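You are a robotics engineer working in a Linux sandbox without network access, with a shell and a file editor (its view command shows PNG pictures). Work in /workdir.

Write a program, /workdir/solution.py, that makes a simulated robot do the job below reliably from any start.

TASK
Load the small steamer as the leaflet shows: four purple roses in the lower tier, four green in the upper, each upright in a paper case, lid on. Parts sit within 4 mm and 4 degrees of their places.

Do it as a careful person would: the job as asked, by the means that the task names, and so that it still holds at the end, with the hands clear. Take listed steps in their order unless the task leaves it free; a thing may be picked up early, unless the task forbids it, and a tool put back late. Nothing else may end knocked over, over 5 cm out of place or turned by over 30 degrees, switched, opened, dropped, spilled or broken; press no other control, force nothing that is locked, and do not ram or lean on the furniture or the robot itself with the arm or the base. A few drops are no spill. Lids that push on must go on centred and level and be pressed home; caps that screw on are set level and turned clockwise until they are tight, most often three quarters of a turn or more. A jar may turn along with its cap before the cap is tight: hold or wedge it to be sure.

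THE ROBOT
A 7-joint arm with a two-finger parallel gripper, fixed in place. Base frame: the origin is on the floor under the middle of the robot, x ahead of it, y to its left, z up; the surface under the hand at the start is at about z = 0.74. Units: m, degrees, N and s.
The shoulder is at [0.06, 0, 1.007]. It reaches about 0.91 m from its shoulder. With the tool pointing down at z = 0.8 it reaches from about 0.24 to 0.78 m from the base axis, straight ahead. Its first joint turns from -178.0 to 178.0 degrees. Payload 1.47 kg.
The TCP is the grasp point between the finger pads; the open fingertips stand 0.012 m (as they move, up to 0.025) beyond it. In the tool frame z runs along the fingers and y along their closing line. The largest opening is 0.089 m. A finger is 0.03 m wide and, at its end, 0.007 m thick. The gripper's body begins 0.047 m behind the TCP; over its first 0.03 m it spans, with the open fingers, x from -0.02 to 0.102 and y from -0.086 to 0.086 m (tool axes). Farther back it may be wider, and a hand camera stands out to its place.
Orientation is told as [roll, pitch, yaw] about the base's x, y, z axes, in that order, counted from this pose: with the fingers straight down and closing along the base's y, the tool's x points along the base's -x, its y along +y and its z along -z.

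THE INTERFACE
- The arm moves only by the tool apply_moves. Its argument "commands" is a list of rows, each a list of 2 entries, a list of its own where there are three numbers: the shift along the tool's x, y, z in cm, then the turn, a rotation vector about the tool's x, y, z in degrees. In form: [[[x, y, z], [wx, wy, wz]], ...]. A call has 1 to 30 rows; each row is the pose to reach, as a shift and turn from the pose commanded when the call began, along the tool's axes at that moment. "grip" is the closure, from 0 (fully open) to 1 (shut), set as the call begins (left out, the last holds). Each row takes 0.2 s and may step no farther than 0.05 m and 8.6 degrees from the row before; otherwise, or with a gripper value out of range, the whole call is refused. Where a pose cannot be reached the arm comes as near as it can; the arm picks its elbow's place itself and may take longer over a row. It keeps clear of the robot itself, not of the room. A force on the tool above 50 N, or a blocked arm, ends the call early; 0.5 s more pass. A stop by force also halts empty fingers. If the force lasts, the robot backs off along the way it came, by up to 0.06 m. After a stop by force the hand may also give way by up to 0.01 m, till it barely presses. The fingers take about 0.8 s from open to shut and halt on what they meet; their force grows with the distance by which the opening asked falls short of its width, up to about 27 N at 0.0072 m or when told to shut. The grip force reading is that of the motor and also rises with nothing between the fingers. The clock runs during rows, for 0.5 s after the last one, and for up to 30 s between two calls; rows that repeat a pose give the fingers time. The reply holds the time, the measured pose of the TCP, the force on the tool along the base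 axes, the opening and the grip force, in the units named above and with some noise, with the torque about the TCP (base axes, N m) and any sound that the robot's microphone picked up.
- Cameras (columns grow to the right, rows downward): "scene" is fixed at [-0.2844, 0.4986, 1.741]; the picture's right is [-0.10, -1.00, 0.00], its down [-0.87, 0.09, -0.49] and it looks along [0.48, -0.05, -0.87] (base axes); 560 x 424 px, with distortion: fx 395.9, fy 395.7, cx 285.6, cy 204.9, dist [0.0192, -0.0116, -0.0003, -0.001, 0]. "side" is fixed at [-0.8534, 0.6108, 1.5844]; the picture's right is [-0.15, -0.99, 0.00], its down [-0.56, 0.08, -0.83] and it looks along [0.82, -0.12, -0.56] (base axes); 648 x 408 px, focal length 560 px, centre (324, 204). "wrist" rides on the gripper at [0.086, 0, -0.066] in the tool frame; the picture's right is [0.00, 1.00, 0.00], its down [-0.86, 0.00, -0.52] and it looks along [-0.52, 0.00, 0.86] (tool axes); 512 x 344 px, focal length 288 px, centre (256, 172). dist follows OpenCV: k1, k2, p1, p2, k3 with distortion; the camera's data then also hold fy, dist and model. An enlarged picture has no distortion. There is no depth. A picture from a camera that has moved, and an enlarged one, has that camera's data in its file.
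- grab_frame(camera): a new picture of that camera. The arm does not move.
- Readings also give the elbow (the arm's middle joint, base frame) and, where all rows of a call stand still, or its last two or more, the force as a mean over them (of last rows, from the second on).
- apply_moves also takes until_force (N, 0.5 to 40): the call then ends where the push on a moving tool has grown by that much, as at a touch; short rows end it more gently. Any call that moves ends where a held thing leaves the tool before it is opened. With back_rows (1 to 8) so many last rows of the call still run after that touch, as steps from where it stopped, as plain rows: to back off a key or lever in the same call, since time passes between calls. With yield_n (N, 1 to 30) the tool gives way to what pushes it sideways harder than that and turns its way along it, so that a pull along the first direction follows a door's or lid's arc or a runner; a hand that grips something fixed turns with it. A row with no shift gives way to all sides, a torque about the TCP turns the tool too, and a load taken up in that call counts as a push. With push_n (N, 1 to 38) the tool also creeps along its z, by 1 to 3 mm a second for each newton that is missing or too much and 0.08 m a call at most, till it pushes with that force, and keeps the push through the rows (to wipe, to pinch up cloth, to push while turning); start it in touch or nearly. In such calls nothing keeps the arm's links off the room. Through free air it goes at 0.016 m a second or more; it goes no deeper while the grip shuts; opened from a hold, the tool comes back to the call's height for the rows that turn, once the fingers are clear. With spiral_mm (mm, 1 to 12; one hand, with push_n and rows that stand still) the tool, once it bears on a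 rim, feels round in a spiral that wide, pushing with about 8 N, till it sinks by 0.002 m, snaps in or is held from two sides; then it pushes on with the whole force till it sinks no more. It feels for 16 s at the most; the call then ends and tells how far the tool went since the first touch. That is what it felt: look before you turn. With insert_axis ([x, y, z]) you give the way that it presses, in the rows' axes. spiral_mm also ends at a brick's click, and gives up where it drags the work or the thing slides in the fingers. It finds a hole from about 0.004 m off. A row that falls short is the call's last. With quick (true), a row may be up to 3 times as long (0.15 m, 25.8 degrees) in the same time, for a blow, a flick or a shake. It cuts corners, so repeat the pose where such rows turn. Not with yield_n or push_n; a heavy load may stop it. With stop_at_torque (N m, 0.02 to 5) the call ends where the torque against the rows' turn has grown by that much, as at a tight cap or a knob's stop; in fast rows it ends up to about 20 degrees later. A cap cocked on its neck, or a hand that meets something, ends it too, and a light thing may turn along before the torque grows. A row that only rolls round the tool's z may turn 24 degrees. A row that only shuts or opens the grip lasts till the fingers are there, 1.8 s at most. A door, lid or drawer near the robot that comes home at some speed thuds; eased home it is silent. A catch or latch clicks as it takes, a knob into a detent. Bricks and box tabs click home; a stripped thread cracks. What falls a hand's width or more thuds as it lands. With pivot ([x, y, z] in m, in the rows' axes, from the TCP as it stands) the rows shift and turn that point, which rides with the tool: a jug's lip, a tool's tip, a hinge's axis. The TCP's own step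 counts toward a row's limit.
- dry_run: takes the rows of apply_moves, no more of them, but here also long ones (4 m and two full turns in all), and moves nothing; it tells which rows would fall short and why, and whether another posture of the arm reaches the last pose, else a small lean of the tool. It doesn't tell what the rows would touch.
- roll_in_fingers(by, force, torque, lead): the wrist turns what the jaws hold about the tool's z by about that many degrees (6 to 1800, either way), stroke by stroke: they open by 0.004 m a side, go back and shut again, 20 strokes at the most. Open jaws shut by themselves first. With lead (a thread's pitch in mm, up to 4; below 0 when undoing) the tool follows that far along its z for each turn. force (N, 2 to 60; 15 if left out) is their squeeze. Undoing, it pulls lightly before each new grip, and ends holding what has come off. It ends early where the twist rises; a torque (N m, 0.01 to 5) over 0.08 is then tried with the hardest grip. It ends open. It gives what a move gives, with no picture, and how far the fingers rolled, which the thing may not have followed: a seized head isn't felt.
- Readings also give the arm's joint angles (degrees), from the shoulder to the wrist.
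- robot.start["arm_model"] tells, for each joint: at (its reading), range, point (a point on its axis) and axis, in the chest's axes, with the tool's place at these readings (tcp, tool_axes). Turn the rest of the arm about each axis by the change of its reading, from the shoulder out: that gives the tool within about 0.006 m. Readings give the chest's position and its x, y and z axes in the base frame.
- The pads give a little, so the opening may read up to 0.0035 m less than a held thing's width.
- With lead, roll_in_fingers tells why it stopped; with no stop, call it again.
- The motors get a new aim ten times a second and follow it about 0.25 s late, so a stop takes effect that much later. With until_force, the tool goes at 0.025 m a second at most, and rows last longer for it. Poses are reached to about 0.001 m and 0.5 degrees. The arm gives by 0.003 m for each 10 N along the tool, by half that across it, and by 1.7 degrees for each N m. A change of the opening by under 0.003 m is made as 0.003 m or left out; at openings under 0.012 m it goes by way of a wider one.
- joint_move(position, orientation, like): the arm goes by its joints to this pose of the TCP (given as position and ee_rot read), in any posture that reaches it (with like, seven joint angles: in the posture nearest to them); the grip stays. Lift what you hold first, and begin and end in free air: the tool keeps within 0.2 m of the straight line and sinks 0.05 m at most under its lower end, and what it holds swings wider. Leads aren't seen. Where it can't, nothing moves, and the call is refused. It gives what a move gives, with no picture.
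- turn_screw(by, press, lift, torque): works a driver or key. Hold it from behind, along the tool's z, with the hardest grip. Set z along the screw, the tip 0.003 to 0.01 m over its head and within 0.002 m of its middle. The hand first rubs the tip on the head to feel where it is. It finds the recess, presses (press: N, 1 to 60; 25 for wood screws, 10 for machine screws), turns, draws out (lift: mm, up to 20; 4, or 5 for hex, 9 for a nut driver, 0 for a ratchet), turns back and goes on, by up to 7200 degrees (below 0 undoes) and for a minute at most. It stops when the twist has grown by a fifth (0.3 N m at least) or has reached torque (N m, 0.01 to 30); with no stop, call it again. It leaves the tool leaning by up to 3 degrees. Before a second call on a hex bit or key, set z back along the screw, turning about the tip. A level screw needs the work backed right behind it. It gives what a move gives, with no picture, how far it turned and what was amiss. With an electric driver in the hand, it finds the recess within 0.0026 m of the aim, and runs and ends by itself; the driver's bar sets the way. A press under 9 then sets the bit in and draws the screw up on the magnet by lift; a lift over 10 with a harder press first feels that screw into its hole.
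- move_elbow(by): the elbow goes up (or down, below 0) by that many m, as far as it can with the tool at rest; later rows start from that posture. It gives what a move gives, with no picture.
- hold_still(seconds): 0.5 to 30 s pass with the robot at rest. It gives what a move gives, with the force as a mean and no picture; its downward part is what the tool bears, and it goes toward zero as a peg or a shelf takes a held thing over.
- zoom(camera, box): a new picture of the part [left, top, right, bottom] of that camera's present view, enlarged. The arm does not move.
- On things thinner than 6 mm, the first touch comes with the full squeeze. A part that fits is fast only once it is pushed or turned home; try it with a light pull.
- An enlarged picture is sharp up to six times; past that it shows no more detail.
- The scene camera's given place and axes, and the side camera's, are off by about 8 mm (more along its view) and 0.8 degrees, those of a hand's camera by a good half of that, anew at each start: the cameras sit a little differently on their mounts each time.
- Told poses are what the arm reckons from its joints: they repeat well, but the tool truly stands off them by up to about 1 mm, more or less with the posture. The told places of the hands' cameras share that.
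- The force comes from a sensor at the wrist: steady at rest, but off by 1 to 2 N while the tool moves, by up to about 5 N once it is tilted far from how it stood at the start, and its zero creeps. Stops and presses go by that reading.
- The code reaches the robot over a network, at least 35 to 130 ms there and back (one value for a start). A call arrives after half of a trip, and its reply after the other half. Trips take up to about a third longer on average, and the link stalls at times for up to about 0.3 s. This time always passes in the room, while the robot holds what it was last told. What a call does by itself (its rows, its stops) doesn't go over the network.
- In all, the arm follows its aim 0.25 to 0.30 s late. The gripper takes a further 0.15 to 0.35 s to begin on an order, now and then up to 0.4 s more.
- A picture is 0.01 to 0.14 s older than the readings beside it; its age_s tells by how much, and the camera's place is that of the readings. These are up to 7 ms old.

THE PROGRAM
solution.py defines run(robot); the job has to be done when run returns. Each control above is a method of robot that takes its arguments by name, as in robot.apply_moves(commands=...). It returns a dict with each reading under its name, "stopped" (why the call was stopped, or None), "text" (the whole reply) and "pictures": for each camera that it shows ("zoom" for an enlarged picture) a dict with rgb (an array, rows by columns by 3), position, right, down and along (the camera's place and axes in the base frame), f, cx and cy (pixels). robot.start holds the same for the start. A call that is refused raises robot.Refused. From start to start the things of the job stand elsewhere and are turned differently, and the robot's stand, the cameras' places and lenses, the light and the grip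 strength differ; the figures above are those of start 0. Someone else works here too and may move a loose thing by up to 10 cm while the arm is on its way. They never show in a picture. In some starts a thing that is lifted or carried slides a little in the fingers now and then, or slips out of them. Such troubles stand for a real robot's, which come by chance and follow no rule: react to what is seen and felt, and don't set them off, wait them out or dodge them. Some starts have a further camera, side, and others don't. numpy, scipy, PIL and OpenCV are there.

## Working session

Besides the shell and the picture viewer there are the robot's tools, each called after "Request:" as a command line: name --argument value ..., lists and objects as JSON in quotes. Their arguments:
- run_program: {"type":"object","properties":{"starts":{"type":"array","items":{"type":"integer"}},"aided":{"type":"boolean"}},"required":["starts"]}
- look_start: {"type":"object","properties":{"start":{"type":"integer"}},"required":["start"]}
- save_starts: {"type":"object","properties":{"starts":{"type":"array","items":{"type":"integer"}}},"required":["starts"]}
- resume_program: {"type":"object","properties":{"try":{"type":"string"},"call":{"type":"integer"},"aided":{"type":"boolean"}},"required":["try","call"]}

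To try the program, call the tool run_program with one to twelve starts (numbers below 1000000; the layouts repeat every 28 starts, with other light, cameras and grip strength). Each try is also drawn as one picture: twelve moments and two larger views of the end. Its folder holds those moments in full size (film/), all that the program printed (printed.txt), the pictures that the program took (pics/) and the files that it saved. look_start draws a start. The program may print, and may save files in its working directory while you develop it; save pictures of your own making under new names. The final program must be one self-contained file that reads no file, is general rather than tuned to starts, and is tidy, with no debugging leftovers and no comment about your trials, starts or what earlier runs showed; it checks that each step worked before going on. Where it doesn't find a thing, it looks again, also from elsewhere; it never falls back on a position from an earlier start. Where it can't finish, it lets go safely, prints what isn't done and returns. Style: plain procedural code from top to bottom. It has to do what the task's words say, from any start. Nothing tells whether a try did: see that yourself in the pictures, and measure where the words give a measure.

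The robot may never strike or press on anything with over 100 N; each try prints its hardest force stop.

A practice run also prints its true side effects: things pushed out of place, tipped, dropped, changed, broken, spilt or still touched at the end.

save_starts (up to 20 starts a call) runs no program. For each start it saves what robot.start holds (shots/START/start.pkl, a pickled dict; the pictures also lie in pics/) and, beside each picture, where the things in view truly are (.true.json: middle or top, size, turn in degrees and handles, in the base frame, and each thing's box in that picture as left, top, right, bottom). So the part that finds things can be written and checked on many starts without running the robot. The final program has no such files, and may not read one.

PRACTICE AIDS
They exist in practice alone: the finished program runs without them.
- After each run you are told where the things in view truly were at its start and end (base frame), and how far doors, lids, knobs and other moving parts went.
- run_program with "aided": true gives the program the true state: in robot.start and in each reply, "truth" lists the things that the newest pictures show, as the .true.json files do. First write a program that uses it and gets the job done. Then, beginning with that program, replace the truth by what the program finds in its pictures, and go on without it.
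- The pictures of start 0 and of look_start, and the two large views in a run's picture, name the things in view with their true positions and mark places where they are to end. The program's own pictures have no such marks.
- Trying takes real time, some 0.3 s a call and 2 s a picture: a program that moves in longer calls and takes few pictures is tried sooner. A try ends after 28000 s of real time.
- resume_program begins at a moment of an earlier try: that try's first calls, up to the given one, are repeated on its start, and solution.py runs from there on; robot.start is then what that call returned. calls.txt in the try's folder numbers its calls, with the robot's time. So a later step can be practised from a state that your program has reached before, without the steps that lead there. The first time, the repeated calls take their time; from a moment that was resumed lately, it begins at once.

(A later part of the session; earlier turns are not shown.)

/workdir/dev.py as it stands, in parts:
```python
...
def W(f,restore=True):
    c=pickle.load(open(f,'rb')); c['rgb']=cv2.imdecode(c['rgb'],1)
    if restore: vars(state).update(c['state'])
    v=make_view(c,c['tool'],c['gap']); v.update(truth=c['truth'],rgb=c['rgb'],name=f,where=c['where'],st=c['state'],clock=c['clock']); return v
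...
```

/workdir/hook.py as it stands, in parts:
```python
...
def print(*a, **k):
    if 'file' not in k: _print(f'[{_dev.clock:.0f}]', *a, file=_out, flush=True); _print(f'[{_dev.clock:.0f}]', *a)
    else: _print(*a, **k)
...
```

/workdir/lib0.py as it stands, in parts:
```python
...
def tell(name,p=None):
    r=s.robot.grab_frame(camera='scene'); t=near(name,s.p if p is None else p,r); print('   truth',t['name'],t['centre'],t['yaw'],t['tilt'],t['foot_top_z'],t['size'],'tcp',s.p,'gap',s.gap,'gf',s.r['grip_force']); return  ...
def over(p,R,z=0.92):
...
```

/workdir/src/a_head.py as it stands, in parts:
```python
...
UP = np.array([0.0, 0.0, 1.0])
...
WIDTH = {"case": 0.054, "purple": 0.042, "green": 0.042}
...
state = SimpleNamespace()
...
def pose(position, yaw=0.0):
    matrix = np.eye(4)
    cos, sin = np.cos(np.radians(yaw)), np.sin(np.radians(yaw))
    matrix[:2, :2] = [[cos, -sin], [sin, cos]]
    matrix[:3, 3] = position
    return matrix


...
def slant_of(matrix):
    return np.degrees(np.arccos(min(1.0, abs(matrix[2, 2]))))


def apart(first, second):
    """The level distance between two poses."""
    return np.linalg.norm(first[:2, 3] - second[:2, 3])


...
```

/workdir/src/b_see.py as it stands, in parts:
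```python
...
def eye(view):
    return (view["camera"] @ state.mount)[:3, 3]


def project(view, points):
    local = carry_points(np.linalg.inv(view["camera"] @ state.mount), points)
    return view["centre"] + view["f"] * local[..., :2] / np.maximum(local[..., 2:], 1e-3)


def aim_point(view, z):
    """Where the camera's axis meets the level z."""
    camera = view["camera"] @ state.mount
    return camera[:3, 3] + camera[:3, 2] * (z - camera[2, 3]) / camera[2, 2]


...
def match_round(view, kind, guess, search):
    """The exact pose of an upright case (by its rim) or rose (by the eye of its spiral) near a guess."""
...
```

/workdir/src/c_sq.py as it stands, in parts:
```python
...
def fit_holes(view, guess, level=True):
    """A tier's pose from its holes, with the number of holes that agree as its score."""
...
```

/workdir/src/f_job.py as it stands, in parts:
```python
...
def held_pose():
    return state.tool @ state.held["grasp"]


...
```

Request:
run_program --starts '[3,8,13]' --aided true

```text
start 3: the program ran to its end; ended at 215 s after 82 calls; force stops 0; side effects: none; picture: runs/022_start3/film.png
truly, at the start (base frame, m): small steamer pan middle [0.733, 0.076, 0.77], turned -95.0 degrees; small steamer tier middle [0.728, 0.337, 0.776], turned -97.0 degrees; paper case middle [0.575, 0.231, 0.748], turned -22.0 degrees; purple dough rose middle [0.43, -0.108, 0.758], turned -103.0 degrees; paper case middle [0.453, 0.577, 0.748], turned 17.0 degrees; purple dough rose middle [0.565, -0.115, 0.758], turned -10.0 degrees; paper case middle [0.62, 0.647, 0.748], turned 85.0 degrees; purple dough rose middle [0.49, -0.453, 0.758], turned -96.0 degrees; paper case middle [0.579, 0.366, 0.748], turned 111.0 degrees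; purple dough rose middle [0.443, -0.233, 0.758], turned 64.0 degrees; small steamer tier middle [0.715, -0.24, 0.776], turned -89.0 degrees; paper case middle [0.485, 0.209, 0.748], turned 85.0 degrees; green dough rose middle [0.546, -0.231, 0.758], turned -73.0 degrees; paper case middle [0.449, 0.302, 0.748], turned 57.0 degrees; green dough rose middle [0.515, -0.314, 0.758], turned 47.0 degrees; paper case middle [0.453, 0.395, 0.748], turned -70.0 degrees
truly, at the end (base frame, m): small steamer pan middle [0.733, 0.076, 0.77], turned -95.0 degrees; small steamer tier middle [0.728, 0.337, 0.776], turned -97.0 degrees; paper case middle [0.575, 0.231, 0.748], turned -22.0 degrees; purple dough rose middle [0.43, -0.108, 0.758], turned -103.0 degrees; paper case middle [0.453, 0.577, 0.748], turned 17.0 degrees; purple dough rose middle [0.565, -0.115, 0.758], turned -10.0 degrees; paper case middle [0.62, 0.647, 0.748], turned 85.0 degrees; purple dough rose middle [0.49, -0.453, 0.758], turned -96.0 degrees; paper case middle [0.579, 0.366, 0.748], turned 111.0 degrees; purple dough rose middle [0.443, -0.233, 0.758], turned 64.0 degrees; small steamer tier middle [0.715, -0.24, 0.776], turned -89.0 degrees; paper case middle [0.485, 0.209, 0.748], turned 85.0 degrees; green dough rose middle [0.546, -0.231, 0.758], turned -73.0 degrees; paper case middle [0.449, 0.302, 0.748], turned 57.0 degrees; green dough rose middle [0.515, -0.314, 0.758], turned 47.0 degrees; paper case middle [0.453, 0.395, 0.748], turned -70.0 degrees
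[99] Setback: the tier has moved
[127] Setback: the tier has moved
[155] Setback: the tier has moved
[182] Setback: the tier has moved
[210] Setback: the tier has moved
[215] Not done: the lower tier, the purple roses, the upper tier, the green roses, the lid
[215] end; real 223 views 39

start 8: the program ran to its end; ended at 1608 s after 1006 calls; force stops 0; side effects: none; picture: runs/022_start8/film.png
truly, at the start (base frame, m): small steamer pan middle [0.555, 0.513, 0.77], turned 134.0 degrees; small steamer tier middle [0.347, 0.678, 0.776], turned -51.0 degrees; paper case middle [0.284, 0.457, 0.748], turned -90.0 degrees; purple dough rose middle [0.622, 0.136, 0.758], turned -2.0 degrees; paper case middle [0.187, 0.492, 0.748], turned -42.0 degrees; purple dough rose middle [0.518, 0.216, 0.758], turned 68.0 degrees; paper case middle [0.16, 0.577, 0.748], turned -27.0 degrees; purple dough rose middle [0.516, 0.112, 0.758], turned 107.0 degrees; paper case middle [0.183, 0.811, 0.748], turned -120.0 degrees; purple dough rose middle [0.741, -0.046, 0.758], turned 42.0 degrees; small steamer tier middle [0.704, 0.324, 0.776], turned 40.0 degrees; paper case middle [0.239, 0.361, 0.748], turned 58.0 degrees; green dough rose middle [0.422, 0.157, 0.758], turned 130.0 degrees; paper case middle [0.067, 0.702, 0.748], turned 124.0 degrees; green dough rose middle [0.705, 0.114, 0.758], turned 71.0 degrees; paper case middle [0.052, 0.57, 0.748], turned -131.0 degrees
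truly, at the end (base frame, m): small steamer pan middle [0.555, 0.513, 0.77], turned 134.0 degrees; small steamer tier middle [0.557, 0.513, 0.886], turned -45.0 degrees; paper case middle [0.612, 0.514, 0.873], turned -86.0 degrees; purple dough rose middle [0.611, 0.513, 0.825], turned 47.0 degrees; paper case middle [0.495, 0.506, 0.873], turned 63.0 degrees; purple dough rose middle [0.5, 0.511, 0.825], turned 130.0 degrees; paper case middle [0.555, 0.457, 0.812], turned 163.0 degrees; purple dough rose middle [0.556, 0.458, 0.825], turned -175.0 degrees; paper case middle [0.558, 0.569, 0.812], turned -92.0 degrees; purple dough rose middle [0.556, 0.568, 0.825], turned 163.0 degrees; small steamer tier middle [0.556, 0.513, 0.825], turned 135.0 degrees; paper case middle [0.556, 0.457, 0.873], turned -18.0 degrees; green dough rose middle [0.422, 0.157, 0.758], turned 130.0 degrees; paper case middle [0.612, 0.514, 0.812], turned 54.0 degrees; green dough rose middle [0.612, 0.514, 0.886], turned 100.0 degrees; paper case middle [0.555, 0.568, 0.873], turned 128.0 degrees
paper case in the tier
[1384] Setback: there is no room to move a paper case in the tier
[1385] Setback: there is no room to move a paper case in the tier
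[1387] Setback: there is no room to move a paper case in the tier
[1388] Setback: there is no room to move a paper case in the tier
[1390] Setback: there is no room to move a paper case in the tier
[1391] Setback: there is no room to move a paper case in the tier
[1393] Setback: there is no room to move a paper case in the tier
[1442] Setback: there is no way to take a paper case
[1446] Setback: there is no room to move a paper case in the tier
[1448] Setback: there is no room to move a paper case in the tier
[1449] Setback: there is no room to move a paper case in the tier
[1450] Setback: there is no room to move a paper case in the tier
[1450] Setback: the tier does not get filled
[1452] Setback: there is no room to move a paper case in the tier
[1454] Setback: there is no room to move a paper case in the tier
[1455] Setback: there is no room to move a paper case in the tier
[1506] Setback: the paper case has moved
[1516] Setback: there is no room to move a paper case in the tier
[1568] Setback: the paper case has moved
[1578] Setback: there is no room to move a paper case in the tier
[1580] Setback: there is no room to move a paper case in the tier
[1581] Setback: there is no room to move a paper case in the tier
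[1583] Setback: there is no room to move a paper case in the tier
[1584] Setback: there is no room to move a paper case in the tier
[1586] Setback: there is no room to move a paper case in the tier
[1587] Setback: there is no room to move a paper case in the tier
[1588] Setback: there is no room to move a paper case in the tier
[1590] Setback: there is no room to move a paper case in the tier
[1591] Setback: there is no room to move a paper case in the tier
[1593] Setback: there is no room to move a paper case in the tier
[1594] Setback: there is no room to move a paper case in the tier
[1596] Setback: there is no room to move a paper case in the tier
[1597] Setback: there is no room to move a paper case in the tier
[1599] Setback: there is no room to move a paper case in the tier
[1600] Setback: there is no room to move a paper case in the tier
[1602] Setback: there is no room to move a paper case in the tier
[1604] Setback: there is no room to move a paper case in the tier
[1604] Setback: the tier does not get filled
[1608] Not done: the green roses, the lid
[1608] end; real 2205 views 383

start 13: the program ran to its end; ended at 1147 s after 626 calls; force stops 0; side effects: none; picture: runs/022_start13/film.png
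truly, at the start (base frame, m): small steamer pan middle [0.475, 0.418, 0.77], turned -57.0 degrees; small steamer tier middle [0.265, 0.592, 0.776], turned -50.0 degrees; paper case middle [-0.036, 0.527, 0.748], turned -84.0 degrees; purple dough rose middle [0.515, 0.08, 0.758], turned -18.0 degrees; paper case middle [0.229, 0.393, 0.748], turned 41.0 degrees; purple dough rose middle [0.479, 0.169, 0.758], turned -25.0 degrees; paper case middle [0.183, 0.808, 0.748], turned -2.0 degrees; purple dough rose middle [0.658, -0.15, 0.758], turned 12.0 degrees; paper case middle [0.112, 0.529, 0.748], turned 17.0 degrees; purple dough rose middle [0.581, 0.037, 0.758], turned -16.0 degrees; small steamer tier middle [0.646, 0.215, 0.776], turned -45.0 degrees; paper case middle [0.158, 0.313, 0.748], turned 70.0 degrees; green dough rose middle [0.534, -0.053, 0.758], turned 31.0 degrees; paper case middle [0.135, 0.406, 0.748], turned -41.0 degrees; green dough rose middle [0.759, 0.07, 0.758], turned 92.0 degrees; paper case middle [0.034, 0.47, 0.748], turned -122.0 degrees
truly, at the end (base frame, m): small steamer pan middle [0.475, 0.419, 0.77], turned -57.0 degrees; small steamer tier middle [0.477, 0.42, 0.886], turned -57.0 degrees; paper case middle [0.423, 0.43, 0.812], turned 34.0 degrees; purple dough rose middle [0.421, 0.429, 0.825], turned -8.0 degrees; paper case middle [0.532, 0.408, 0.873], turned -120.0 degrees; purple dough rose middle [0.464, 0.363, 0.825], turned 33.0 degrees; paper case middle [0.53, 0.407, 0.812], turned -115.0 degrees; purple dough rose middle [0.487, 0.473, 0.825], turned 103.0 degrees; paper case middle [0.465, 0.364, 0.812], turned -108.0 degrees; purple dough rose middle [0.53, 0.408, 0.825], turned 6.0 degrees; small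 steamer tier middle [0.476, 0.419, 0.825], turned 123.0 degrees; paper case middle [0.465, 0.366, 0.873], turned -21.0 degrees; green dough rose middle [0.423, 0.43, 0.886], turned 107.0 degrees; paper case middle [0.424, 0.431, 0.873], turned 123.0 degrees; green dough rose middle [0.487, 0.473, 0.886], turned 164.0 degrees; paper case middle [0.488, 0.475, 0.873], turned 135.0 degrees
[219] tier 39 [0.1  1.86 0.21] 0.31060361390086605
[503] Setback: something is in the way in the tier
[572] Setback: something is in the way of the fingers
[713] tier 46 [ 0.89 -0.95  0.74] 0.4700491536442335
[1084] Setback: the lid is not where it was
[1099] Setback: the lid is not where it was
[1114] Setback: the lid is not where it was
[1128] Setback: the lid is not where it was
[1143] Setback: the lid is not where it was
[1147] Not done: the lid
[1147] end; real 1468 views 189
```

```bash
cd /workdir; grep -E "inside|RELEASE|Setback|tier [0-9]" runs/022_start13/log.txt | cut -c1-230; grep VIEW runs/022_start3/log.txt | sed -n 14,24p
```

```text
[219] tier 39 [0.1  1.86 0.21] 0.31060361390086605
inside  |  |  |  0
[256] RELEASE case model [0.6 0.1 0.2] before 0.51 [1.  0.1] after 0.57 [0.8 0.3]
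inside c0.72 [ 2.  -1.6] |  |  |  1
[274] RELEASE case model [0.3 0.8 0.7] before 0.49 [0.4 2.3] after 0.55 [1.6 2.1]
inside c0.72 [1.4 0.6] |  |  |  1
[313] RELEASE case model [-0.1  0.9 -0.1] before 0.47 [0.  0.6] after 0.52 [0.3 0.5]
inside c0.74 [1.4 0.7] | c0.74 [-1.4  1.1] |  |  2
[353] RELEASE case model [-1.6 -0.5  0.9] before 0.39 [-1.1 -0.1] after 0.48 [-1.4 -1.1]
inside c0.75 [1.5 0.7] | c0.75 [-1.4  1. ] | c0.69 [1.9 0.6] |  3
[394] RELEASE case model [-0.2  0.1  0.5] before 0.41 [ 0.1 -0.2] after 0.46 [ 0.3 -0.3]
inside c0.73 [1.4 0.8] | c0.75 [-1.3  1.2] | c0.71 [1.8 0.4] | c0.73 [0.4 3. ] 4
[424] RELEASE case model [-0.1 -2.6  0. ] before 0.43 [ 0.5 -3. ] after 0.53 [ 0.9 -2.4]
inside c0.71 [1.3 0.7] | c0.76 [-1.5  1.1] | c0.70 [1.8 0.6] | c0.79 [0.7 0.7] 4
[470] RELEASE purple model [-0.8  0.6 12.1] before 0.49 [-0.4  1.1] after 0.56 [-0.6  0. ]
inside p0.65 [ 0.4 -0.7] | c0.77 [-1.5  1. ] | c0.68 [1.8 0.4] | c0.82 [0.6 0.7] 4
[503] Setback: something is in the way in the tier
[519] RELEASE case model [-387.8   39.2  -64. ] before 0.38 [-391.1   39.4] after 0.61 [-387.8   39.2]
inside c0.62 [1.4 0.9] p0.66 [ 0.7 -0.5] | c0.76 [-1.3  1.1] | c0.71 [1.8 0.4] | c0.78 [0.8 0.6] 5
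[558] RELEASE purple model [-0.1  0.7 12.3] before 0.49 [0.5 0.2] after 0.57 [-0.4  0.8]
inside c0.43 [7.1 3.5] p0.66 [ 0.6 -0.4] | c0.68 [-1.7  0.9] p0.66 [-1.   0.8] | c0.70 [1.8 0.4] | c0.75 [0.8 0.8] 6
[572] Setback: something is in the way of the fingers
inside c0.63 [2.5 1.3] p0.63 [1.9 0.1] | c0.72 [-1.5  0.9] p0.66 [-0.9  1. ] | c0.68 [1.8 0.5] | c0.70 [1.  0.7] 6
[594] RELEASE case model [-0.9  1.6  0.1] before 0.47 [-1.2  1.7] after 0.60 [-1.   1.8]
inside c0.62 [0.1 0.8] p0.67 [-0.7 -0.3] | c0.71 [-1.6  1. ] p0.67 [-0.9  1.1] | c0.71 [1.9 0.5] | c0.75 [0.9 1. ] 6
[632] RELEASE purple model [ 0.3 -0.8 10.7] before 0.53 [ 0.2 -0.7] after 0.54 [ 0.4 -1.2]
inside c0.62 [0.  0.7] p0.65 [-0.6 -0.3] | c0.68 [-1.6  0.9] p0.68 [-0.9  0.9] | c0.67 [ 1.8 -0.3] p0.60 [-0.2 -0.7] | c0.77 [0.8 0.7] 7
[664] RELEASE purple model [ 0.7 -0.4  8.8] before 0.40 [0.4 0.4] after 0.49 [ 0.6 -0. ]
inside c0.63 [0.  0.8] p0.66 [-0.7 -0.3] | c0.74 [-1.6  0.8] p0.68 [-1.1  1.1] | c0.67 [ 1.7 -0.2] p0.62 [-0.3 -0.3] | c0.70 [0.4 0.8] p0.60 [-0.2 -0.6] 8
inside c0.62 [-0.   0.7] p0.65 [-0.9 -0.3] | c0.73 [-1.6  0.9] p0.67 [-0.9  1. ] | c0.68 [ 1.7 -0.3] p0.63 [-0.4 -0.4] | c0.72 [0.4 0.8] p0.62 [-0.2 -0.9] 8
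[713] tier 46 [ 0.89 -0.95  0.74] 0.4700491536442335
inside  |  |  |  0
[750] RELEASE case model [-1.9 -0.7  0.3] before 0.49 [-2.1 -1.2] after 0.59 [-2.2 -1.2]
inside c0.75 [-0.9 -2.5] |  |  |  1
[769] RELEASE case model [-1.6  0.9  0.2] before 0.50 [-1.5  1.9] after 0.60 [-1.6  1.4]
inside c0.75 [-0.5 -0.1] |  |  |  1
[812] RELEASE case model [ 0.2 -0.1  0.2] before 0.48 [ 0.3 -0.2] after 0.53 [ 0.6 -0.2]
inside c0.76 [-0.5  0. ] | c0.79 [-1.5  0.5] |  |  2
[852] RELEASE case model [-0.7 -2.   0.3] before 0.43 [-0.8 -2.1] after 0.52 [-0.9 -2.1]
inside c0.74 [-0.6  0. ] | c0.78 [-1.6  0.5] | c0.65 [ 2.  -0.1] |  3
[890] RELEASE case model [-0.7 -1.   0.8] before 0.37 [-0.1 -1.2] after 0.44 [ 0.1 -1.3]
inside c0.76 [-0.6 -0. ] | c0.76 [-1.6  0.5] | c0.66 [ 2.  -0.1] | c0.69 [0.4 2.3] 4
[934] RELEASE green model [-1.2 -0.8 11.5] before 0.56 [-1.6  0.1] after 0.59 [-3.  -0.5]
inside c0.66 [-0.7 -0.3] g0.67 [-1.9 -1. ] | c0.79 [-1.6  0.4] | c0.68 [ 2.1 -0.2] | c0.68 [0.5 2.4] 5
[973] RELEASE green model [-1.6  0.4 12.2] before 0.44 [-1.   0.1] after 0.53 [-2.5  0.3]
inside c0.65 [-0.7 -0.1] g0.70 [-1.8 -0.7] | c0.71 [-1.7  0.5] g0.69 [-2.4  1.1] | c0.67 [ 2.  -0.1] | c0.67 [0.4 2.3] 6
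[994] RELEASE case model [ 0.7 -0.8  1. ] before 0.48 [ 1.  -0.8] after 0.57 [ 1.2 -0.7]
inside c0.64 [-0.7 -0.2] g0.64 [-1.8 -0.8] | c0.68 [-0.2 -0. ] g0.70 [-1.4 -0.1] | c0.68 [ 2.1 -0.1] | c0.65 [0.4 2.3] 6
[1032] RELEASE green model [ 0.7 -1.1 10.9] before 0.50 [ 0.1 -1. ] after 0.48 [ 0.3 -1.1]
inside c0.64 [-0.7 -0.2] g0.65 [-1.7 -0.8] | c0.69 [-0.2 -0.1] g0.68 [-1.2  0. ] | c0.61 [ 2.4 -0.5] g0.53 [ 0.6 -0.7] | c0.69 [0.4 2.4] 7
[1070] RELEASE green model [0.6 0.5 9.5] before 0.41 [0.5 0.7] after 0.51 [ 0.6 -0.3]
inside c0.65 [-0.8 -0.2] g0.66 [-1.8 -0.9] | c0.67 [-0.3  0. ] g0.67 [-1.1  0.2] | c0.61 [ 2.4 -0.6] g0.52 [ 0.6 -0.9] | c0.70 [-0.1  1.7] g0.58 [-0.8 -0.8] 8
inside g0.66 [-1.7 -0.9] | c0.67 [-0.2 -0. ] g0.69 [-1.3 -0.2] | c0.64 [ 2.4 -0.5] g0.53 [ 0.6 -0.9] | c0.71 [0.  1.6] g0.60 [-0.5 -0.7] 7
[1084] Setback: the lid is not where it was
inside c0.62 [-0.7 -0.1] g0.67 [-1.8 -0.8] | c0.70 [-0.2  0. ] g0.68 [-1.1  0.1] | c0.63 [ 2.4 -0.6] g0.55 [ 0.6 -0.7] | c0.67 [0.  1.7] g0.58 [-0.2 -1. ] 8
[1099] Setback: the lid is not where it was
inside c0.66 [-0.7 -0.2] g0.65 [-1.7 -0.7] | c0.69 [-0.2 -0. ] g0.71 [-1.3 -0.2] | c0.62 [ 2.3 -0.5] g0.54 [ 0.7 -1.1] | c0.70 [-0.1  1.7] g0.59 [-0.5 -1. ] 8
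[1114] Setback: the lid is not where it was
inside c0.63 [-0.8 -0.1] g0.65 [-1.9 -0.7] | c0.66 [-0.3  0. ] g0.70 [-1.2  0.1] | c0.62 [ 2.2 -0.5] g0.54 [ 0.7 -0.4] | c0.66 [-0.1  1.8] g0.57 [-0.6 -0.8] 8
[1128] Setback: the lid is not where it was
inside c0.65 [-0.7 -0.1] g0.67 [-1.9 -0.8] | c0.69 [-0.2  0.1] g0.69 [-0.9  0.4] | c0.63 [ 2.5 -0.6] g0.55 [ 0.5 -0.6] | c0.68 [0.  1.7] g0.57 [ 0.2 -0.8] 8
[1143] Setback: the lid is not where it was
[68] VIEW 13 search
[74] VIEW 14 stack_tier/measure/look_at
[79] VIEW 15 stack_tier/measure/look_at
[87] VIEW 16 stack_tier/measure/look_at
[91] VIEW 17 stack_tier/measure/look_at
[99] VIEW 18 stack_tier/take_square
[102] VIEW 19 stack_tier/measure/look_at
[107] VIEW 20 stack_tier/measure/look_at
[114] VIEW 21 stack_tier/measure/look_at
[119] VIEW 22 stack_tier/measure/look_at
[127] VIEW 23 stack_tier/take_square
```

```bash
cd /workdir && grep -E "inside|RELEASE|Setback|tier [0-9]" runs/022_start8/log.txt | cut -c1-230 | head -96
```

```text
[140] tier 43 [-0.65  0.3   0.38] 0.14910314485385281
inside  |  |  |  0
[178] RELEASE case model [ 0.2  0.1 -0.1] before 0.49 [0.3 0.4] after 0.59 [0.3 0.4]
inside c0.78 [ 0.6 -0.7] |  |  |  1
[217] RELEASE case model [ 0.6 -0.3  0.5] before 0.47 [ 0.4 -0.9] after 0.52 [0.6 0.1]
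inside c0.77 [ 0.6 -0.8] | c0.76 [-0.9  1.2] |  |  2
[258] RELEASE case model [-0.8 -0.9  0.2] before 0.46 [-0.9 -0.8] after 0.54 [-1.  -0.4]
inside c0.77 [ 0.7 -0.9] | c0.76 [-0.9  1.1] | c0.70 [ 2.1 -0.3] |  3
[302] RELEASE case model [-0.7 -1.2 -0.2] before 0.47 [-0.6 -1. ] after 0.57 [-0.4 -1.1]
inside c0.77 [ 0.6 -0.8] | c0.77 [-0.9  1. ] | c0.68 [ 1.9 -0.3] | c0.72 [1.3 1.3] 4
[346] RELEASE purple model [ 0.4 -0.2 13.9] before 0.61 [-0.3  0.6] after 0.67 [0.3 0.1]
inside c0.64 [ 1.6 -0.5] p0.68 [-0.2 -0.4] | c0.75 [-1.   1.1] | c0.71 [ 1.8 -0.4] | c0.68 [1.5 1.3] 5
[384] RELEASE purple model [-0.4 -0.5 13.4] before 0.63 [ 0.5 -0.4] after 0.62 [-1.3 -0.9]
inside c0.65 [ 1.7 -0.4] p0.68 [-0.  -0.3] | c0.63 [-0.7  1.3] p0.66 [-0.8  0.8] | c0.68 [ 1.8 -0.2] | c0.72 [1.3 1.4] 6
[421] RELEASE purple model [ 0.4 -0.5 10.4] before 0.43 [ 0.6 -0.3] after 0.51 [ 0.5 -1.1]
inside c0.66 [ 1.8 -0.5] p0.67 [0.  0.1] | c0.65 [-0.8  1.3] p0.66 [-0.5  0.9] | c0.61 [ 2.1 -0.5] p0.59 [ 0.  -0.7] | c0.71 [1.3 1.5] 7
[456] RELEASE purple model [-0.6 -0.   8.8] before 0.32 [1.4 1.9] after 0.41 [1.9 2.8]
inside c0.67 [ 1.6 -0.5] p0.66 [-0.1 -0.3] | c0.64 [-0.8  1.3] p0.68 [-0.9  0.6] | c0.64 [ 1.9 -0.6] p0.56 [ 0.  -0.5] | c0.69 [1.2 1.4] p0.60 [1.9 2. ] 8
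[482] RELEASE case model [-1.2 -1.1  0.1] before 0.40 [-2.1 -1.5] after 0.49 [-2.  -1.7]
inside c0.64 [ 1.7 -0.5] p0.67 [-0.  -0.3] | c0.65 [-0.8  1.2] p0.67 [-1.1  0.9] | c0.65 [ 1.9 -0.5] p0.62 [-0.1 -0.8] | c0.68 [-0.4  0.5] p0.62 [0.5 1.2] 8
inside c0.63 [ 1.7 -0.4] p0.66 [-0.  -0.4] | p0.67 [-0.7  1. ] | c0.65 [ 2.  -0.4] p0.60 [-0.3 -0.8] | c0.72 [-0.4  0.6] p0.60 [0.6 1.1] 7
[532] tier 47 [ 0.08 -1.58  0.92] 0.25244055636247664
inside  |  |  |  0
[557] Setback: the paper case is not in the hand
inside  |  |  |  0
[600] RELEASE case model [-0.2 -0.4  0.7] before 0.43 [-0.3 -0.3] after 0.51 [-0.5 -0.3]
inside c0.77 [ 0.1 -1.7] |  |  |  1
[638] RELEASE case model [ 0.2 -0.5  0.6] before 0.44 [ 0.1 -1.1] after 0.49 [ 0.3 -0.9]
inside c0.75 [ 0.1 -1.8] | c0.76 [-1.2  0.3] |  |  2
[676] RELEASE case model [-0.4 -1.1  0.5] before 0.43 [ 0.4 -1. ] after 0.50 [-0.1 -0.8]
inside c0.73 [ 0.1 -1.9] | c0.74 [-1.2  0.2] | c0.69 [ 2.8 -0.3] |  3
[704] RELEASE case model [-1.2 -0.6  0.2] before 0.41 [-2.1 -0.7] after 0.50 [-2.  -0.5]
inside c0.79 [ 0.1 -1.8] | c0.75 [-1.3  0.3] | c0.69 [0.5 0.4] |  3
[746] RELEASE case model [ 0.5 -2.2 -0.2] before 0.43 [0.3 0. ] after 0.50 [-0.1 -0. ]
inside c0.77 [ 0.1 -1.9] | c0.77 [-1.2  0.2] | c0.68 [0.4 0.3] | c0.70 [1.8 2. ] 4
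[774] RELEASE case model [-1.  -1.3  0.8] before 0.39 [-1.6 -1.5] after 0.43 [-1.9 -2.9]
inside c0.69 [-0.  -1.9] | c0.69 [-1.3  0.2] | c0.68 [0.5 0.3] | c0.67 [0.  0.2] 4
[816] RELEASE green model [-0.2 -0.9 13.6] before 0.57 [-0.2 -1.3] after 0.61 [-1.5 -0.2]
inside c0.68 [-1.1 -1.3] g0.64 [-1.4 -0.4] | c0.76 [-1.2  0.3] | c0.70 [0.5 0.3] | c0.68 [0.2 0.2] 5
[853] RELEASE green model [-1.2 -1.1 13.1] before 0.54 [ 0.1 -1.1] after 0.61 [-0.2 -0.5]
inside c0.70 [-1.  -1.3] g0.64 [-1.4 -0.4] | c0.70 [-1.1  0.8] g0.69 [-0.6  1.5] | c0.69 [0.5 0.3] | c0.68 [0.1 0.2] 6
[893] RELEASE green model [-0.9 -0.4  9.3] before 0.46 [-1.4 -1.6] after 0.31 [-6.1 -6.5]
inside c0.70 [-1.  -1.4] g0.63 [-1.5 -0.5] | g0.70 [-0.6  1.5] | c0.72 [-5.1 -6.8] g0.60 [-7.6 -8.3] | c0.71 [0.  0.2] 6
[941] Setback: the paper case has moved
inside c0.72 [-1.1 -1.4] g0.62 [-1.6 -0.4] | c0.65 [-1.1  0.8] g0.69 [-0.7  1.5] | c0.74 [-5.1 -7. ] g0.61 [-8.1 -8.2] | c0.67 [0.1 0.1] 7
[951] Setback: there is no room to move a paper case in the tier
inside c0.64 [-1.  -1.3] g0.63 [-1.5 -0.2] | c0.63 [-1.1  0.8] g0.69 [-0.6  1.6] | c0.78 [-5.1 -6.8] g0.64 [-7.8 -8.1] | c0.70 [0.1 0.1] 7
[953] Setback: there is no room to move a paper case in the tier
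inside c0.64 [-1.1 -1.2] g0.66 [-1.5 -0.5] | c0.59 [-1.2  0.8] g0.69 [-0.6  1.5] | c0.70 [-5.1 -6.9] g0.62 [-8.1 -8. ] | c0.65 [0.1 0.3] 7
[954] Setback: there is no room to move a paper case in the tier
inside c0.71 [-1.1 -1.4] g0.64 [-1.6 -0.4] | c0.64 [-1.2  0.8] g0.69 [-0.7  1.4] | c0.73 [-5.1 -7. ] g0.56 [-7.6 -8.4] | c0.69 [0.1 0.1] 7
[956] Setback: there is no room to move a paper case in the tier
inside c0.71 [-1.1 -1.3] g0.64 [-1.5 -0.4] | c0.66 [-1.2  0.8] g0.69 [-0.7  1.5] | c0.72 [-5.2 -6.9] g0.61 [-7.7 -8.3] | c0.65 [0.2 0.1] 7
[958] Setback: there is no room to move a paper case in the tier
inside c0.68 [-1.1 -1.3] g0.66 [-1.5 -0.4] | c0.65 [-1.2  0.8] g0.69 [-0.7  1.4] | c0.73 [-5.1 -6.8] g0.60 [-7.8 -8. ] | c0.65 [0.1 0.1] 7
[959] Setback: there is no room to move a paper case in the tier
inside c0.69 [-1.1 -1.3] g0.63 [-1.4 -0.4] | g0.69 [-0.6  1.5] | c0.72 [-5.1 -7. ] g0.61 [-7.9 -8.5] | c0.70 [0.2 0.1] 6
[1021] Setback: the paper case has moved
inside c0.68 [-1.1 -1.4] g0.66 [-1.6 -0.4] | c0.66 [-1.3  0.7] g0.69 [-0.6  1.5] | c0.71 [-5.1 -6.9] g0.61 [-8.  -8.5] | c0.67 [ 0.  -0.1] 7
[1031] Setback: there is no room to move a paper case in the tier
inside c0.69 [-1.1 -1.3] g0.63 [-1.5 -0.4] | c0.63 [-1.2  0.8] g0.68 [-0.6  1.5] | c0.73 [-5.3 -6.8] g0.59 [-7.9 -8.2] | c0.72 [-0.   0.2] 7
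[1032] Setback: there is no room to move a paper case in the tier
inside c0.68 [-1.1 -1.4] g0.63 [-1.4 -0.3] | c0.64 [-1.2  0.8] g0.69 [-0.7  1.6] | c0.71 [-5.1 -6.8] g0.62 [-7.6 -8.2] | c0.66 [0.2 0.1] 7
[1034] Setback: there is no room to move a paper case in the tier
inside c0.66 [-1.1 -1.3] g0.64 [-1.6 -0.4] | c0.63 [-1.2  0.8] g0.69 [-0.6  1.5] | c0.73 [-5.2 -6.8] g0.59 [-7.8 -8. ] | c0.67 [0.  0.2] 7
[1036] Setback: there is no room to move a paper case in the tier
inside c0.67 [-1.1 -1.4] g0.63 [-1.5 -0.6] | c0.63 [-1.2  0.8] g0.69 [-0.8  1.6] | c0.73 [-5.1 -6.9] g0.61 [-7.6 -8.2] | c0.66 [0.1 0.1] 7
[1038] Setback: there is no room to move a paper case in the tier
inside c0.71 [-1.1 -1.4] g0.65 [-1.6 -0.4] | c0.69 [-1.2  0.8] g0.67 [-0.6  1.4] | c0.71 [-5.1 -6.8] g0.63 [-8.1 -8.3] | c0.71 [0.1 0.1] 7
[1039] Setback: there is no room to move a paper case in the tier
[1039] Setback: the tier does not get filled
inside c0.70 [-1.2 -1.2] g0.63 [-1.6 -0.3] | c0.64 [-1.2  0.9] g0.68 [-0.6  1.6] | c0.73 [-5.3 -6.7] g0.64 [-7.7 -8.2] | c0.65 [0.1 0.3] 7
[1041] Setback: there is no room to move a paper case in the tier
inside c0.72 [-1.1 -1.3] g0.64 [-1.5 -0.5] | c0.66 [-1.2  0.8] g0.69 [-0.6  1.5] | c0.75 [-5.1 -6.8] g0.64 [-7.8 -8.3] | c0.66 [0.  0.2] 7
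[1042] Setback: there is no room to move a paper case in the tier
inside c0.67 [-1.1 -1.4] g0.64 [-1.4 -0.5] | c0.66 [-1.2  0.8] g0.70 [-0.8  1.3] | c0.74 [-5.2 -6.9] g0.61 [-7.7 -8.4] | c0.69 [0.1 0. ] 7
[1044] Setback: there is no room to move a paper case in the tier
inside c0.69 [-1.1 -1.4] g0.65 [-1.5 -0.5] | g0.70 [-0.7  1.6] | c0.72 [-5.1 -6.9] g0.64 [-7.8 -8.4] | c0.68 [-0.   0.2] 6
[1108] Setback: the paper case has moved
inside c0.69 [-1.1 -1.3] g0.66 [-1.4 -0.4] | c0.67 [-1.2  0.8] g0.67 [-0.7  1.5] | c0.71 [-5.1 -6.9] g0.61 [-7.9 -8.4] | c0.66 [0.1 0.1] 7
[1118] Setback: there is no room to move a paper case in the tier
inside c0.64 [-1.  -1.2] g0.65 [-1.4 -0.4] | c0.61 [-1.1  0.9] g0.69 [-0.6  1.5] | c0.71 [-5.1 -6.9] g0.63 [-7.7 -8.4] | c0.67 [0.1 0.1] 7
[1120] Setback: there is no room to move a paper case in the tier
inside c0.68 [-1.2 -1.3] g0.65 [-1.4 -0.4] | c0.65 [-1.2  0.9] g0.67 [-0.7  1.5] | c0.73 [-5.1 -6.9] g0.61 [-7.8 -8.4] | c0.66 [0.2 0.2] 7
[1121] Setback: there is no room to move a paper case in the tier
inside c0.70 [-1.1 -1.3] g0.64 [-1.6 -0.5] | c0.62 [-1.1  0.8] g0.69 [-0.5  1.4] | c0.74 [-5.2 -7. ] g0.62 [-8.  -8.4] | c0.67 [0.2 0.2] 7
[1123] Setback: there is no room to move a paper case in the tier
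inside c0.72 [-1.1 -1.5] g0.65 [-1.5 -0.5] | c0.67 [-1.2  0.8] g0.70 [-0.7  1.5] | c0.73 [-5.1 -6.9] g0.57 [-7.7 -8.1] | c0.65 [0.2 0.1] 7
[1124] Setback: there is no room to move a paper case in the tier
inside c0.72 [-1.  -1.3] g0.64 [-1.4  0.1] | c0.68 [-1.2  0.8] g0.69 [-0.7  1.6] | c0.74 [-5.  -6.7] g0.62 [-7.5 -8.1] | c0.67 [0.1 0.3] 7
[1126] Setback: there is no room to move a paper case in the tier
inside c0.65 [-1.1 -1.4] g0.65 [-1.6 -0.4] | c0.66 [-1.1  0.8] g0.70 [-0.6  1.6] | c0.74 [-5.1 -7. ] g0.67 [-7.7 -8.3] | c0.68 [0.1 0. ] 7
[1128] Setback: there is no room to move a paper case in the tier
inside c0.67 [-1.1 -1.4] g0.65 [-1.5 -0.3] | c0.66 [-1.1  0.8] g0.68 [-0.5  1.5] | c0.75 [-5.2 -6.9] g0.61 [-7.9 -8.2] | c0.67 [0.1 0.1] 7
[1129] Setback: there is no room to move a paper case in the tier
inside c0.72 [-1.2 -1.4] g0.66 [-1.6 -0.7] | c0.63 [-1.2  0.9] g0.71 [-0.8  1.6] | c0.70 [-5.1 -6.9] g0.63 [-7.5 -8.4] | c0.67 [0.1 0.3] 7
```

```bash
cd /workdir && cat > t8.py <<'E'
from dev import *
for d in ('runs/022_start13','runs/022_start8','runs/022_start3','runs/021_start22'):
    fs=sorted(glob.glob(d+'/view*.pkl')); W(fs[-1]); M=state.mount.copy(); print(d,M[:3,3]*1000,Rotation.from_matrix(M[:3,:3]).as_rotvec(degrees=True))
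    for f in fs[:75]:
        v=W(f); state.mount=M; w=v['where']
        if not any(k in w for k in ('calibrate/look','take_square','measure','stack_tier/look_at')) and not (w.endswith('set_round') and len(state.inside)<2): continue
        for t in v['truth'] or []:
            if 'tier' not in t['name']: continue
            P=pose(np.array(t['centre'])-UP*0.036,t['yaw'])
            if np.linalg.norm(aim_point(v,P[2,3])-P[:3,3])>0.14: continue
            s=fit_holes(v,P,level=False); l=fit_holes(v,P)
            if s['score']<9: continue
            e=eye(v)-P[:3,3]-UP*0.013
            print(f[-7:-4],w[-24:],s['score'],f'h {e[2]:.2f} slope',(e[:2]/e[2]).round(2),'6dof',((s['pose']-P)[:3,3]*1000).round(1),f"sl {slant_of(s['pose']):.1f}",'level',((l['pose']-P)[:2,3]*1000).round(1))
E
python t8.py
```

```text
runs/022_start13 [-0.3   0.75 -2.1 ] [-0.17 -0.62  0.06]
001 calibrate/look_at 44 h 0.33 slope [0.03 0.05] 6dof [ 0.6  0.9 -0.3] sl 0.7 level [0.5 0.8]
002 calibrate/look_at 38 h 0.27 slope [-0.03  0.1 ] 6dof [ 0.2  1.4 -0.6] sl 0.8 level [0.1 1.3]
003 calibrate/look_at 43 h 0.23 slope [-0.32  0.11] 6dof [ 0.6  0.8 -0. ] sl 0.9 level [0.5 0.9]
004 calibrate/look_at 37 h 0.22 slope [0.09 0.28] 6dof [ 0.3  1.1 -0.2] sl 0.7 level [0.3 1.2]
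005 calibrate/look_at 32 h 0.27 slope [0.09 0.05] 6dof [ 0.1  1.4 -0.4] sl 0.4 level [0.1 1.3]
006 calibrate/look_at 45 h 0.23 slope [ 0.32 -0.1 ] 6dof [0.2 1.  0.2] sl 1.1 level [0.3 0.9]
032 ack_tier/measure/look_at 42 h 0.29 slope [ 0.09 -0.03] 6dof [ 0.   0.6 -1.2] sl 0.8 level [-0.   0.4]
033 ack_tier/measure/look_at 39 h 0.29 slope [0.04 0.09] 6dof [-0.4  0.5 -0.6] sl 0.7 level [-0.4  0.4]
034 stack_tier/take_square 42 h 0.18 slope [ 0.01 -0.67] 6dof [ 0.  -0.4 -0.3] sl 0.8 level [ 0.1 -0.7]
036 stack_tier/look_at 39 h 0.22 slope [0.1  0.11] 6dof [0.2 0.8 0.2] sl 0.3 level [0.2 0.8]
040 fill/bring/set_round 10 h 0.21 slope [0.11 0.51] 6dof [-0.8  0.9  0.7] sl 1.5 level [-0.7  0.9]
runs/022_start8 [ 4.41 -3.41  5.22] [-0.66  0.15 -0.1 ]
004 calibrate/look_at 46 h 0.33 slope [0.02 0.02] 6dof [0.6 0.7 0.3] sl 0.3 level [0.6 0.7]
005 calibrate/look_at 36 h 0.27 slope [0.04 0.13] 6dof [0.6 0.7 0.1] sl 0.7 level [0.6 0.6]
006 calibrate/look_at 36 h 0.22 slope [-0.18  0.31] 6dof [0.5 0.8 1. ] sl 0.9 level [0.7 0.5]
007 calibrate/look_at 40 h 0.21 slope [0.28 0.12] 6dof [ 0.6  0.5 -0.3] sl 0.9 level [0.8 0.7]
008 calibrate/look_at 38 h 0.27 slope [ 0.11 -0.05] 6dof [ 0.9  0.3 -0.8] sl 1.1 level [0.8 0.3]
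009 calibrate/look_at 46 h 0.22 slope [ 0.09 -0.35] 6dof [0.4 0.7 0.2] sl 0.7 level [0.5 0.7]
019 ack_tier/measure/look_at 41 h 0.28 slope [ 0.11 -0.05] 6dof [ 0.9  0.3 -0.6] sl 1.1 level [0.8 0.3]
020 ack_tier/measure/look_at 39 h 0.28 slope [0.05 0.11] 6dof [-0.   1.1  0.3] sl 0.7 level [-0.1  1.1]
021 stack_tier/take_square 41 h 0.18 slope [0.04 0.61] 6dof [ 0.7  0.4 -0.3] sl 0.3 level [0.8 0.6]
023 stack_tier/look_at 43 h 0.22 slope [0.07 0.04] 6dof [0.8 0.7 0.4] sl 0.1 level [0.7 0.7]
033 fill/bring/set_round 10 h 0.20 slope [ 0.55 -0.02] 6dof [0.9 0.  1.5] sl 0.2 level [0.3 0.2]
runs/022_start3 [ 2.78 -2.72  2.74] [ 0.    0.1  -0.04]
001 calibrate/look_at 48 h 0.33 slope [0. 0.] 6dof [0.6 0.4 0. ] sl 0.5 level [0.6 0.3]
002 calibrate/look_at 45 h 0.27 slope [0.1  0.05] 6dof [0.6 0.5 0.1] sl 0.1 level [0.6 0.5]
003 calibrate/look_at 49 h 0.23 slope [0.13 0.33] 6dof [ 0.3 -0.   0.1] sl 0.7 level [ 0.3 -0. ]
004 calibrate/look_at 49 h 0.21 slope [ 0.28 -0.11] 6dof [ 0.5  0.3 -0.2] sl 0.8 level [0.6 0.2]
005 calibrate/look_at 46 h 0.27 slope [ 0.04 -0.11] 6dof [ 0.4  0.  -0.5] sl 0.4 level [ 0.4 -0.1]
006 calibrate/look_at 49 h 0.23 slope [-0.13 -0.33] 6dof [0.5 0.7 0.1] sl 1.0 level [0.4 0.5]
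016 ack_tier/measure/look_at 47 h 0.28 slope [ 0.04 -0.1 ] 6dof [ 0.8  0.3 -0.5] sl 0.3 level [0.7 0.2]
017 ack_tier/measure/look_at 47 h 0.28 slope [0.1  0.04] 6dof [ 0.6  0.4 -0.1] sl 0.1 level [0.7 0.4]
018 stack_tier/take_square 43 h 0.17 slope [-0.48 -0.52] 6dof [0.4 1.2 0.3] sl 0.7 level [0.5 1.1]
021 ack_tier/measure/look_at 46 h 0.28 slope [ 0.04 -0.1 ] 6dof [ 0.7  0.  -0.5] sl 0.3 level [ 0.6 -0. ]
022 ack_tier/measure/look_at 46 h 0.28 slope [0.11 0.04] 6dof [0.7 0.3 0.2] sl 0.2 level [0.7 0.3]
023 stack_tier/take_square 42 h 0.17 slope [-0.48 -0.52] 6dof [0.4 1.2 0.4] sl 0.8 level [0.5 1. ]
026 ack_tier/measure/look_at 47 h 0.28 slope [ 0.04 -0.11] 6dof [ 0.6  0.2 -0.5] sl 0.3 level [0.6 0.2]
027 ack_tier/measure/look_at 46 h 0.28 slope [0.11 0.04] 6dof [0.6 0.3 0. ] sl 0.1 level [0.6 0.3]
028 stack_tier/take_square 42 h 0.17 slope [-0.49 -0.52] 6dof [0.3 1.3 0.4] sl 0.8 level [0.4 1.1]
031 ack_tier/measure/look_at 47 h 0.28 slope [ 0.04 -0.1 ] 6dof [ 0.5  0.2 -0.5] sl 0.2 level [0.5 0.2]
032 ack_tier/measure/look_at 47 h 0.28 slope [0.11 0.04] 6dof [0.8 0.2 0.5] sl 0.1 level [0.8 0.2]
033 stack_tier/take_square 42 h 0.17 slope [-0.48 -0.52] 6dof [0.3 1.1 0.4] sl 0.8 level [0.4 0.9]
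036 ack_tier/measure/look_at 46 h 0.28 slope [ 0.04 -0.1 ] 6dof [ 0.6  0.  -0.5] sl 0.3 level [ 0.6 -0.1]
037 ack_tier/measure/look_at 46 h 0.28 slope [0.11 0.04] 6dof [0.6 0.5 0.1] sl 0.2 level [0.6 0.5]
038 stack_tier/take_square 43 h 0.17 slope [-0.48 -0.52] 6dof [0.4 1.2 0.1] sl 0.8 level [0.4 1. ]
runs/021_start22 [-1.42  2.1   1.23] [-0.11  0.01  0.41]
001 alibrate/measure/look_at 43 h 0.29 slope [ 0.1  -0.02] 6dof [-0.2  0.1  0.3] sl 0.4 level [-0.2  0.1]
002 alibrate/measure/look_at 46 h 0.29 slope [0.03 0.1 ] 6dof [-0.6  1.2 -0.4] sl 0.8 level [-0.6  1.1]
003 calibrate/look_at 47 h 0.21 slope [-0.17  0.31] 6dof [-0.7  0.3  0.1] sl 0.6 level [-0.8  0.3]
004 calibrate/look_at 48 h 0.34 slope [0.05 0.03] 6dof [-0.4  0.4  0.6] sl 0.9 level [-0.5  0.5]
005 calibrate/look_at 43 h 0.19 slope [0.33 0.19] 6dof [-0.5  0.5  0.3] sl 0.9 level [-0.5  0.5]
006 calibrate/look_at 47 h 0.21 slope [ 0.21 -0.32] 6dof [-0.6  0.2  0.9] sl 0.4 level [-0.8  0.3]
015 ack_tier/measure/look_at 42 h 0.29 slope [ 0.09 -0.01] 6dof [-0.4 -0.   0.6] sl 0.6 level [-0.4  0. ]
016 ack_tier/measure/look_at 46 h 0.29 slope [0.02 0.1 ] 6dof [-0.6  1.2 -0.3] sl 0.8 level [-0.7  1.2]
017 stack_tier/take_square 43 h 0.18 slope [-0.54  0.41] 6dof [-0.4  0.1  1.1] sl 0.5 level [ 0.1 -0.1]
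019 stack_tier/look_at 44 h 0.22 slope [ 0.15 -0.  ] 6dof [ 0.9 -0.1  0.7] sl 0.3 level [ 0.8 -0.1]
022 fill/set_round 16 h 0.20 slope [0.44 0.35] 6dof [0.2 0.8 1.2] sl 0.7 level [0.  0.7]
026 fill/set_round 12 h 0.20 slope [ 0.34 -0.43] 6dof [1.  0.1 1.3] sl 0.6 level [0.9 0.2]
058 ack_tier/measure/look_at 45 h 0.29 slope [ 0.03 -0.09] 6dof [-0.6 -0.9  0. ] sl 0.6 level [-0.6 -0.8]
059 ack_tier/measure/look_at 43 h 0.28 slope [0.09 0.03] 6dof [ 0.3 -0.1  0.3] sl 0.6 level [ 0.3 -0.1]
060 stack_tier/take_square 42 h 0.18 slope [-0.35 -0.57] 6dof [-0.4 -0.3 -0.4] sl 0.7 level [-0.4 -0.5]
062 stack_tier/look_at 48 h 0.22 slope [0.04 0.01] 6dof [0.7 0.6 0.9] sl 0.3 level [0.7 0.6]
065 fill/set_round 14 h 0.21 slope [0.4  0.32] 6dof [0.2 1.7 2.3] sl 0.6 level [-0.7  0.8]
```

```bash
cd /workdir && cat > t8.py <<'E'
from dev import *
import dev
for d in ('runs/022_start13','runs/022_start8','runs/021_start22'):
    fs=sorted(glob.glob(d+'/view*.pkl')); W(fs[-1]); M=state.mount.copy(); rows={}
    for f in fs[12:150]:
        v=W(f); state.mount=M; w=v['where']
        for t in v['truth'] or []:
            k=t['name'].split()[0].replace('paper','case')
            if k not in WIDTH or t['tilt']>1: continue
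            z=t['foot_top_z'][0]; P=pose([*t['centre'][:2],z])
            px=project(v,P[:3,3]+UP*0.02); e=eye(v)-P[:3,3]-UP*(0.0165 if k=='case' else 0.034)
            if not(60<px[0]<450 and 50<px[1]<290) or np.linalg.norm(e)>0.26: continue
            m=match_round(v,k,P,0.005)
            if m['score']<0.4: continue
            place='table' if z<0.7405 else 'hand' if state.held and apart(held_pose(),P)<0.01 and abs(held_pose()[2,3]-z)<0.01 else 'tier'
            R=0
            if k=='case':
                sc=[]; Rs=np.arange(0.025,0.0281,0.0003)
                for r in Rs: dev.RIM_RADIUS=r; sc.append(match_round(v,k,m['pose'],0.002)['score'])
                dev.RIM_RADIUS=0.0266; sc=np.array(sc); wt=np.maximum(sc-0.85*sc.max(),0); R=(Rs*wt).sum()/wt.sum()
            rows.setdefault((k if k=='case' else 'rose',place),[]).append([*(m['pose']-P)[:2,3]*1000,*(e[:2]/e[2]),e[2],R*1000])
    print(d)
    for k in sorted(rows):
        a=np.array(rows[k]); n=len(a)
        A=np.zeros((2*n,3)); A[:n,0]=1; A[n:,1]=1; A[:n,2]=-a[:,2]; A[n:,2]=-a[:,3]; b=np.r_[a[:,0],a[:,1]]
        x=np.linalg.lstsq(A,b,rcond=None)[0]
        print('  ',k,n,'bias',x[:2],'true height - assumed',round(x[2],2),'rms',(A@x-b).std().round(2),'R near/far',np.mean(a[a[:,4]<0.125,5]).round(2) if (a[:,4]<0.125).any() else '',np.mean(a[a[:,4]>0.125,5]).round(2) if (a[:,4]>0.125).any() else '')
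E
python t8.py
```

```text
runs/022_start13
   ('case', 'hand') 34 bias [0.09 0.4 ] true height - assumed -3.34 rms 0.55 R near/far 25.97 
   ('case', 'table') 11 bias [-0.08  0.52] true height - assumed -2.33 rms 0.74 R near/far 26.05 26.27
   ('case', 'tier') 67 bias [0.5  1.24] true height - assumed -0.76 rms 0.47 R near/far 26.0 26.38
   ('rose', 'hand') 22 bias [0.23 0.44] true height - assumed -1.33 rms 0.65 R near/far 0.0 
   ('rose', 'table') 8 bias [2.13 0.52] true height - assumed 1.14 rms 0.71 R near/far 0.0 0.0
   ('rose', 'tier') 29 bias [0.96 1.43] true height - assumed -0.9 rms 0.6 R near/far 0.0 0.0
runs/022_start8
   ('case', 'hand') 31 bias [0.04 0.14] true height - assumed -1.77 rms 0.49 R near/far 26.0 
   ('case', 'table') 9 bias [ 0.12 -0.25] true height - assumed -2.19 rms 0.46 R near/far 26.31 26.24
   ('case', 'tier') 82 bias [0.53 0.65] true height - assumed -1.19 rms 0.48 R near/far 25.93 26.32
   ('rose', 'hand') 16 bias [-0.23 -0.13] true height - assumed -0.9 rms 0.83 R near/far 0.0 
   ('rose', 'table') 7 bias [ 0.05 -0.15] true height - assumed -0.04 rms 0.19 R near/far 0.0 0.0
   ('rose', 'tier') 29 bias [0.56 0.74] true height - assumed -0.19 rms 0.6 R near/far 0.0 0.0
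runs/021_start22
   ('case', 'hand') 5 bias [0.23 0.35] true height - assumed -1.34 rms 0.88 R near/far 26.12 
   ('case', 'table') 20 bias [0.64 0.06] true height - assumed -0.8 rms 0.75 R near/far 26.25 26.4
   ('case', 'tier') 37 bias [0.62 0.37] true height - assumed -0.56 rms 0.55 R near/far  26.54
   ('rose', 'hand') 8 bias [0.36 1.2 ] true height - assumed -0.75 rms 0.63 R near/far 0.0 
   ('rose', 'table') 8 bias [1.02 0.64] true height - assumed -0.37 rms 0.6 R near/far 0.0 0.0
   ('rose', 'tier') 17 bias [0.72 0.4 ] true height - assumed 0.43 rms 0.59 R near/far  0.0
```

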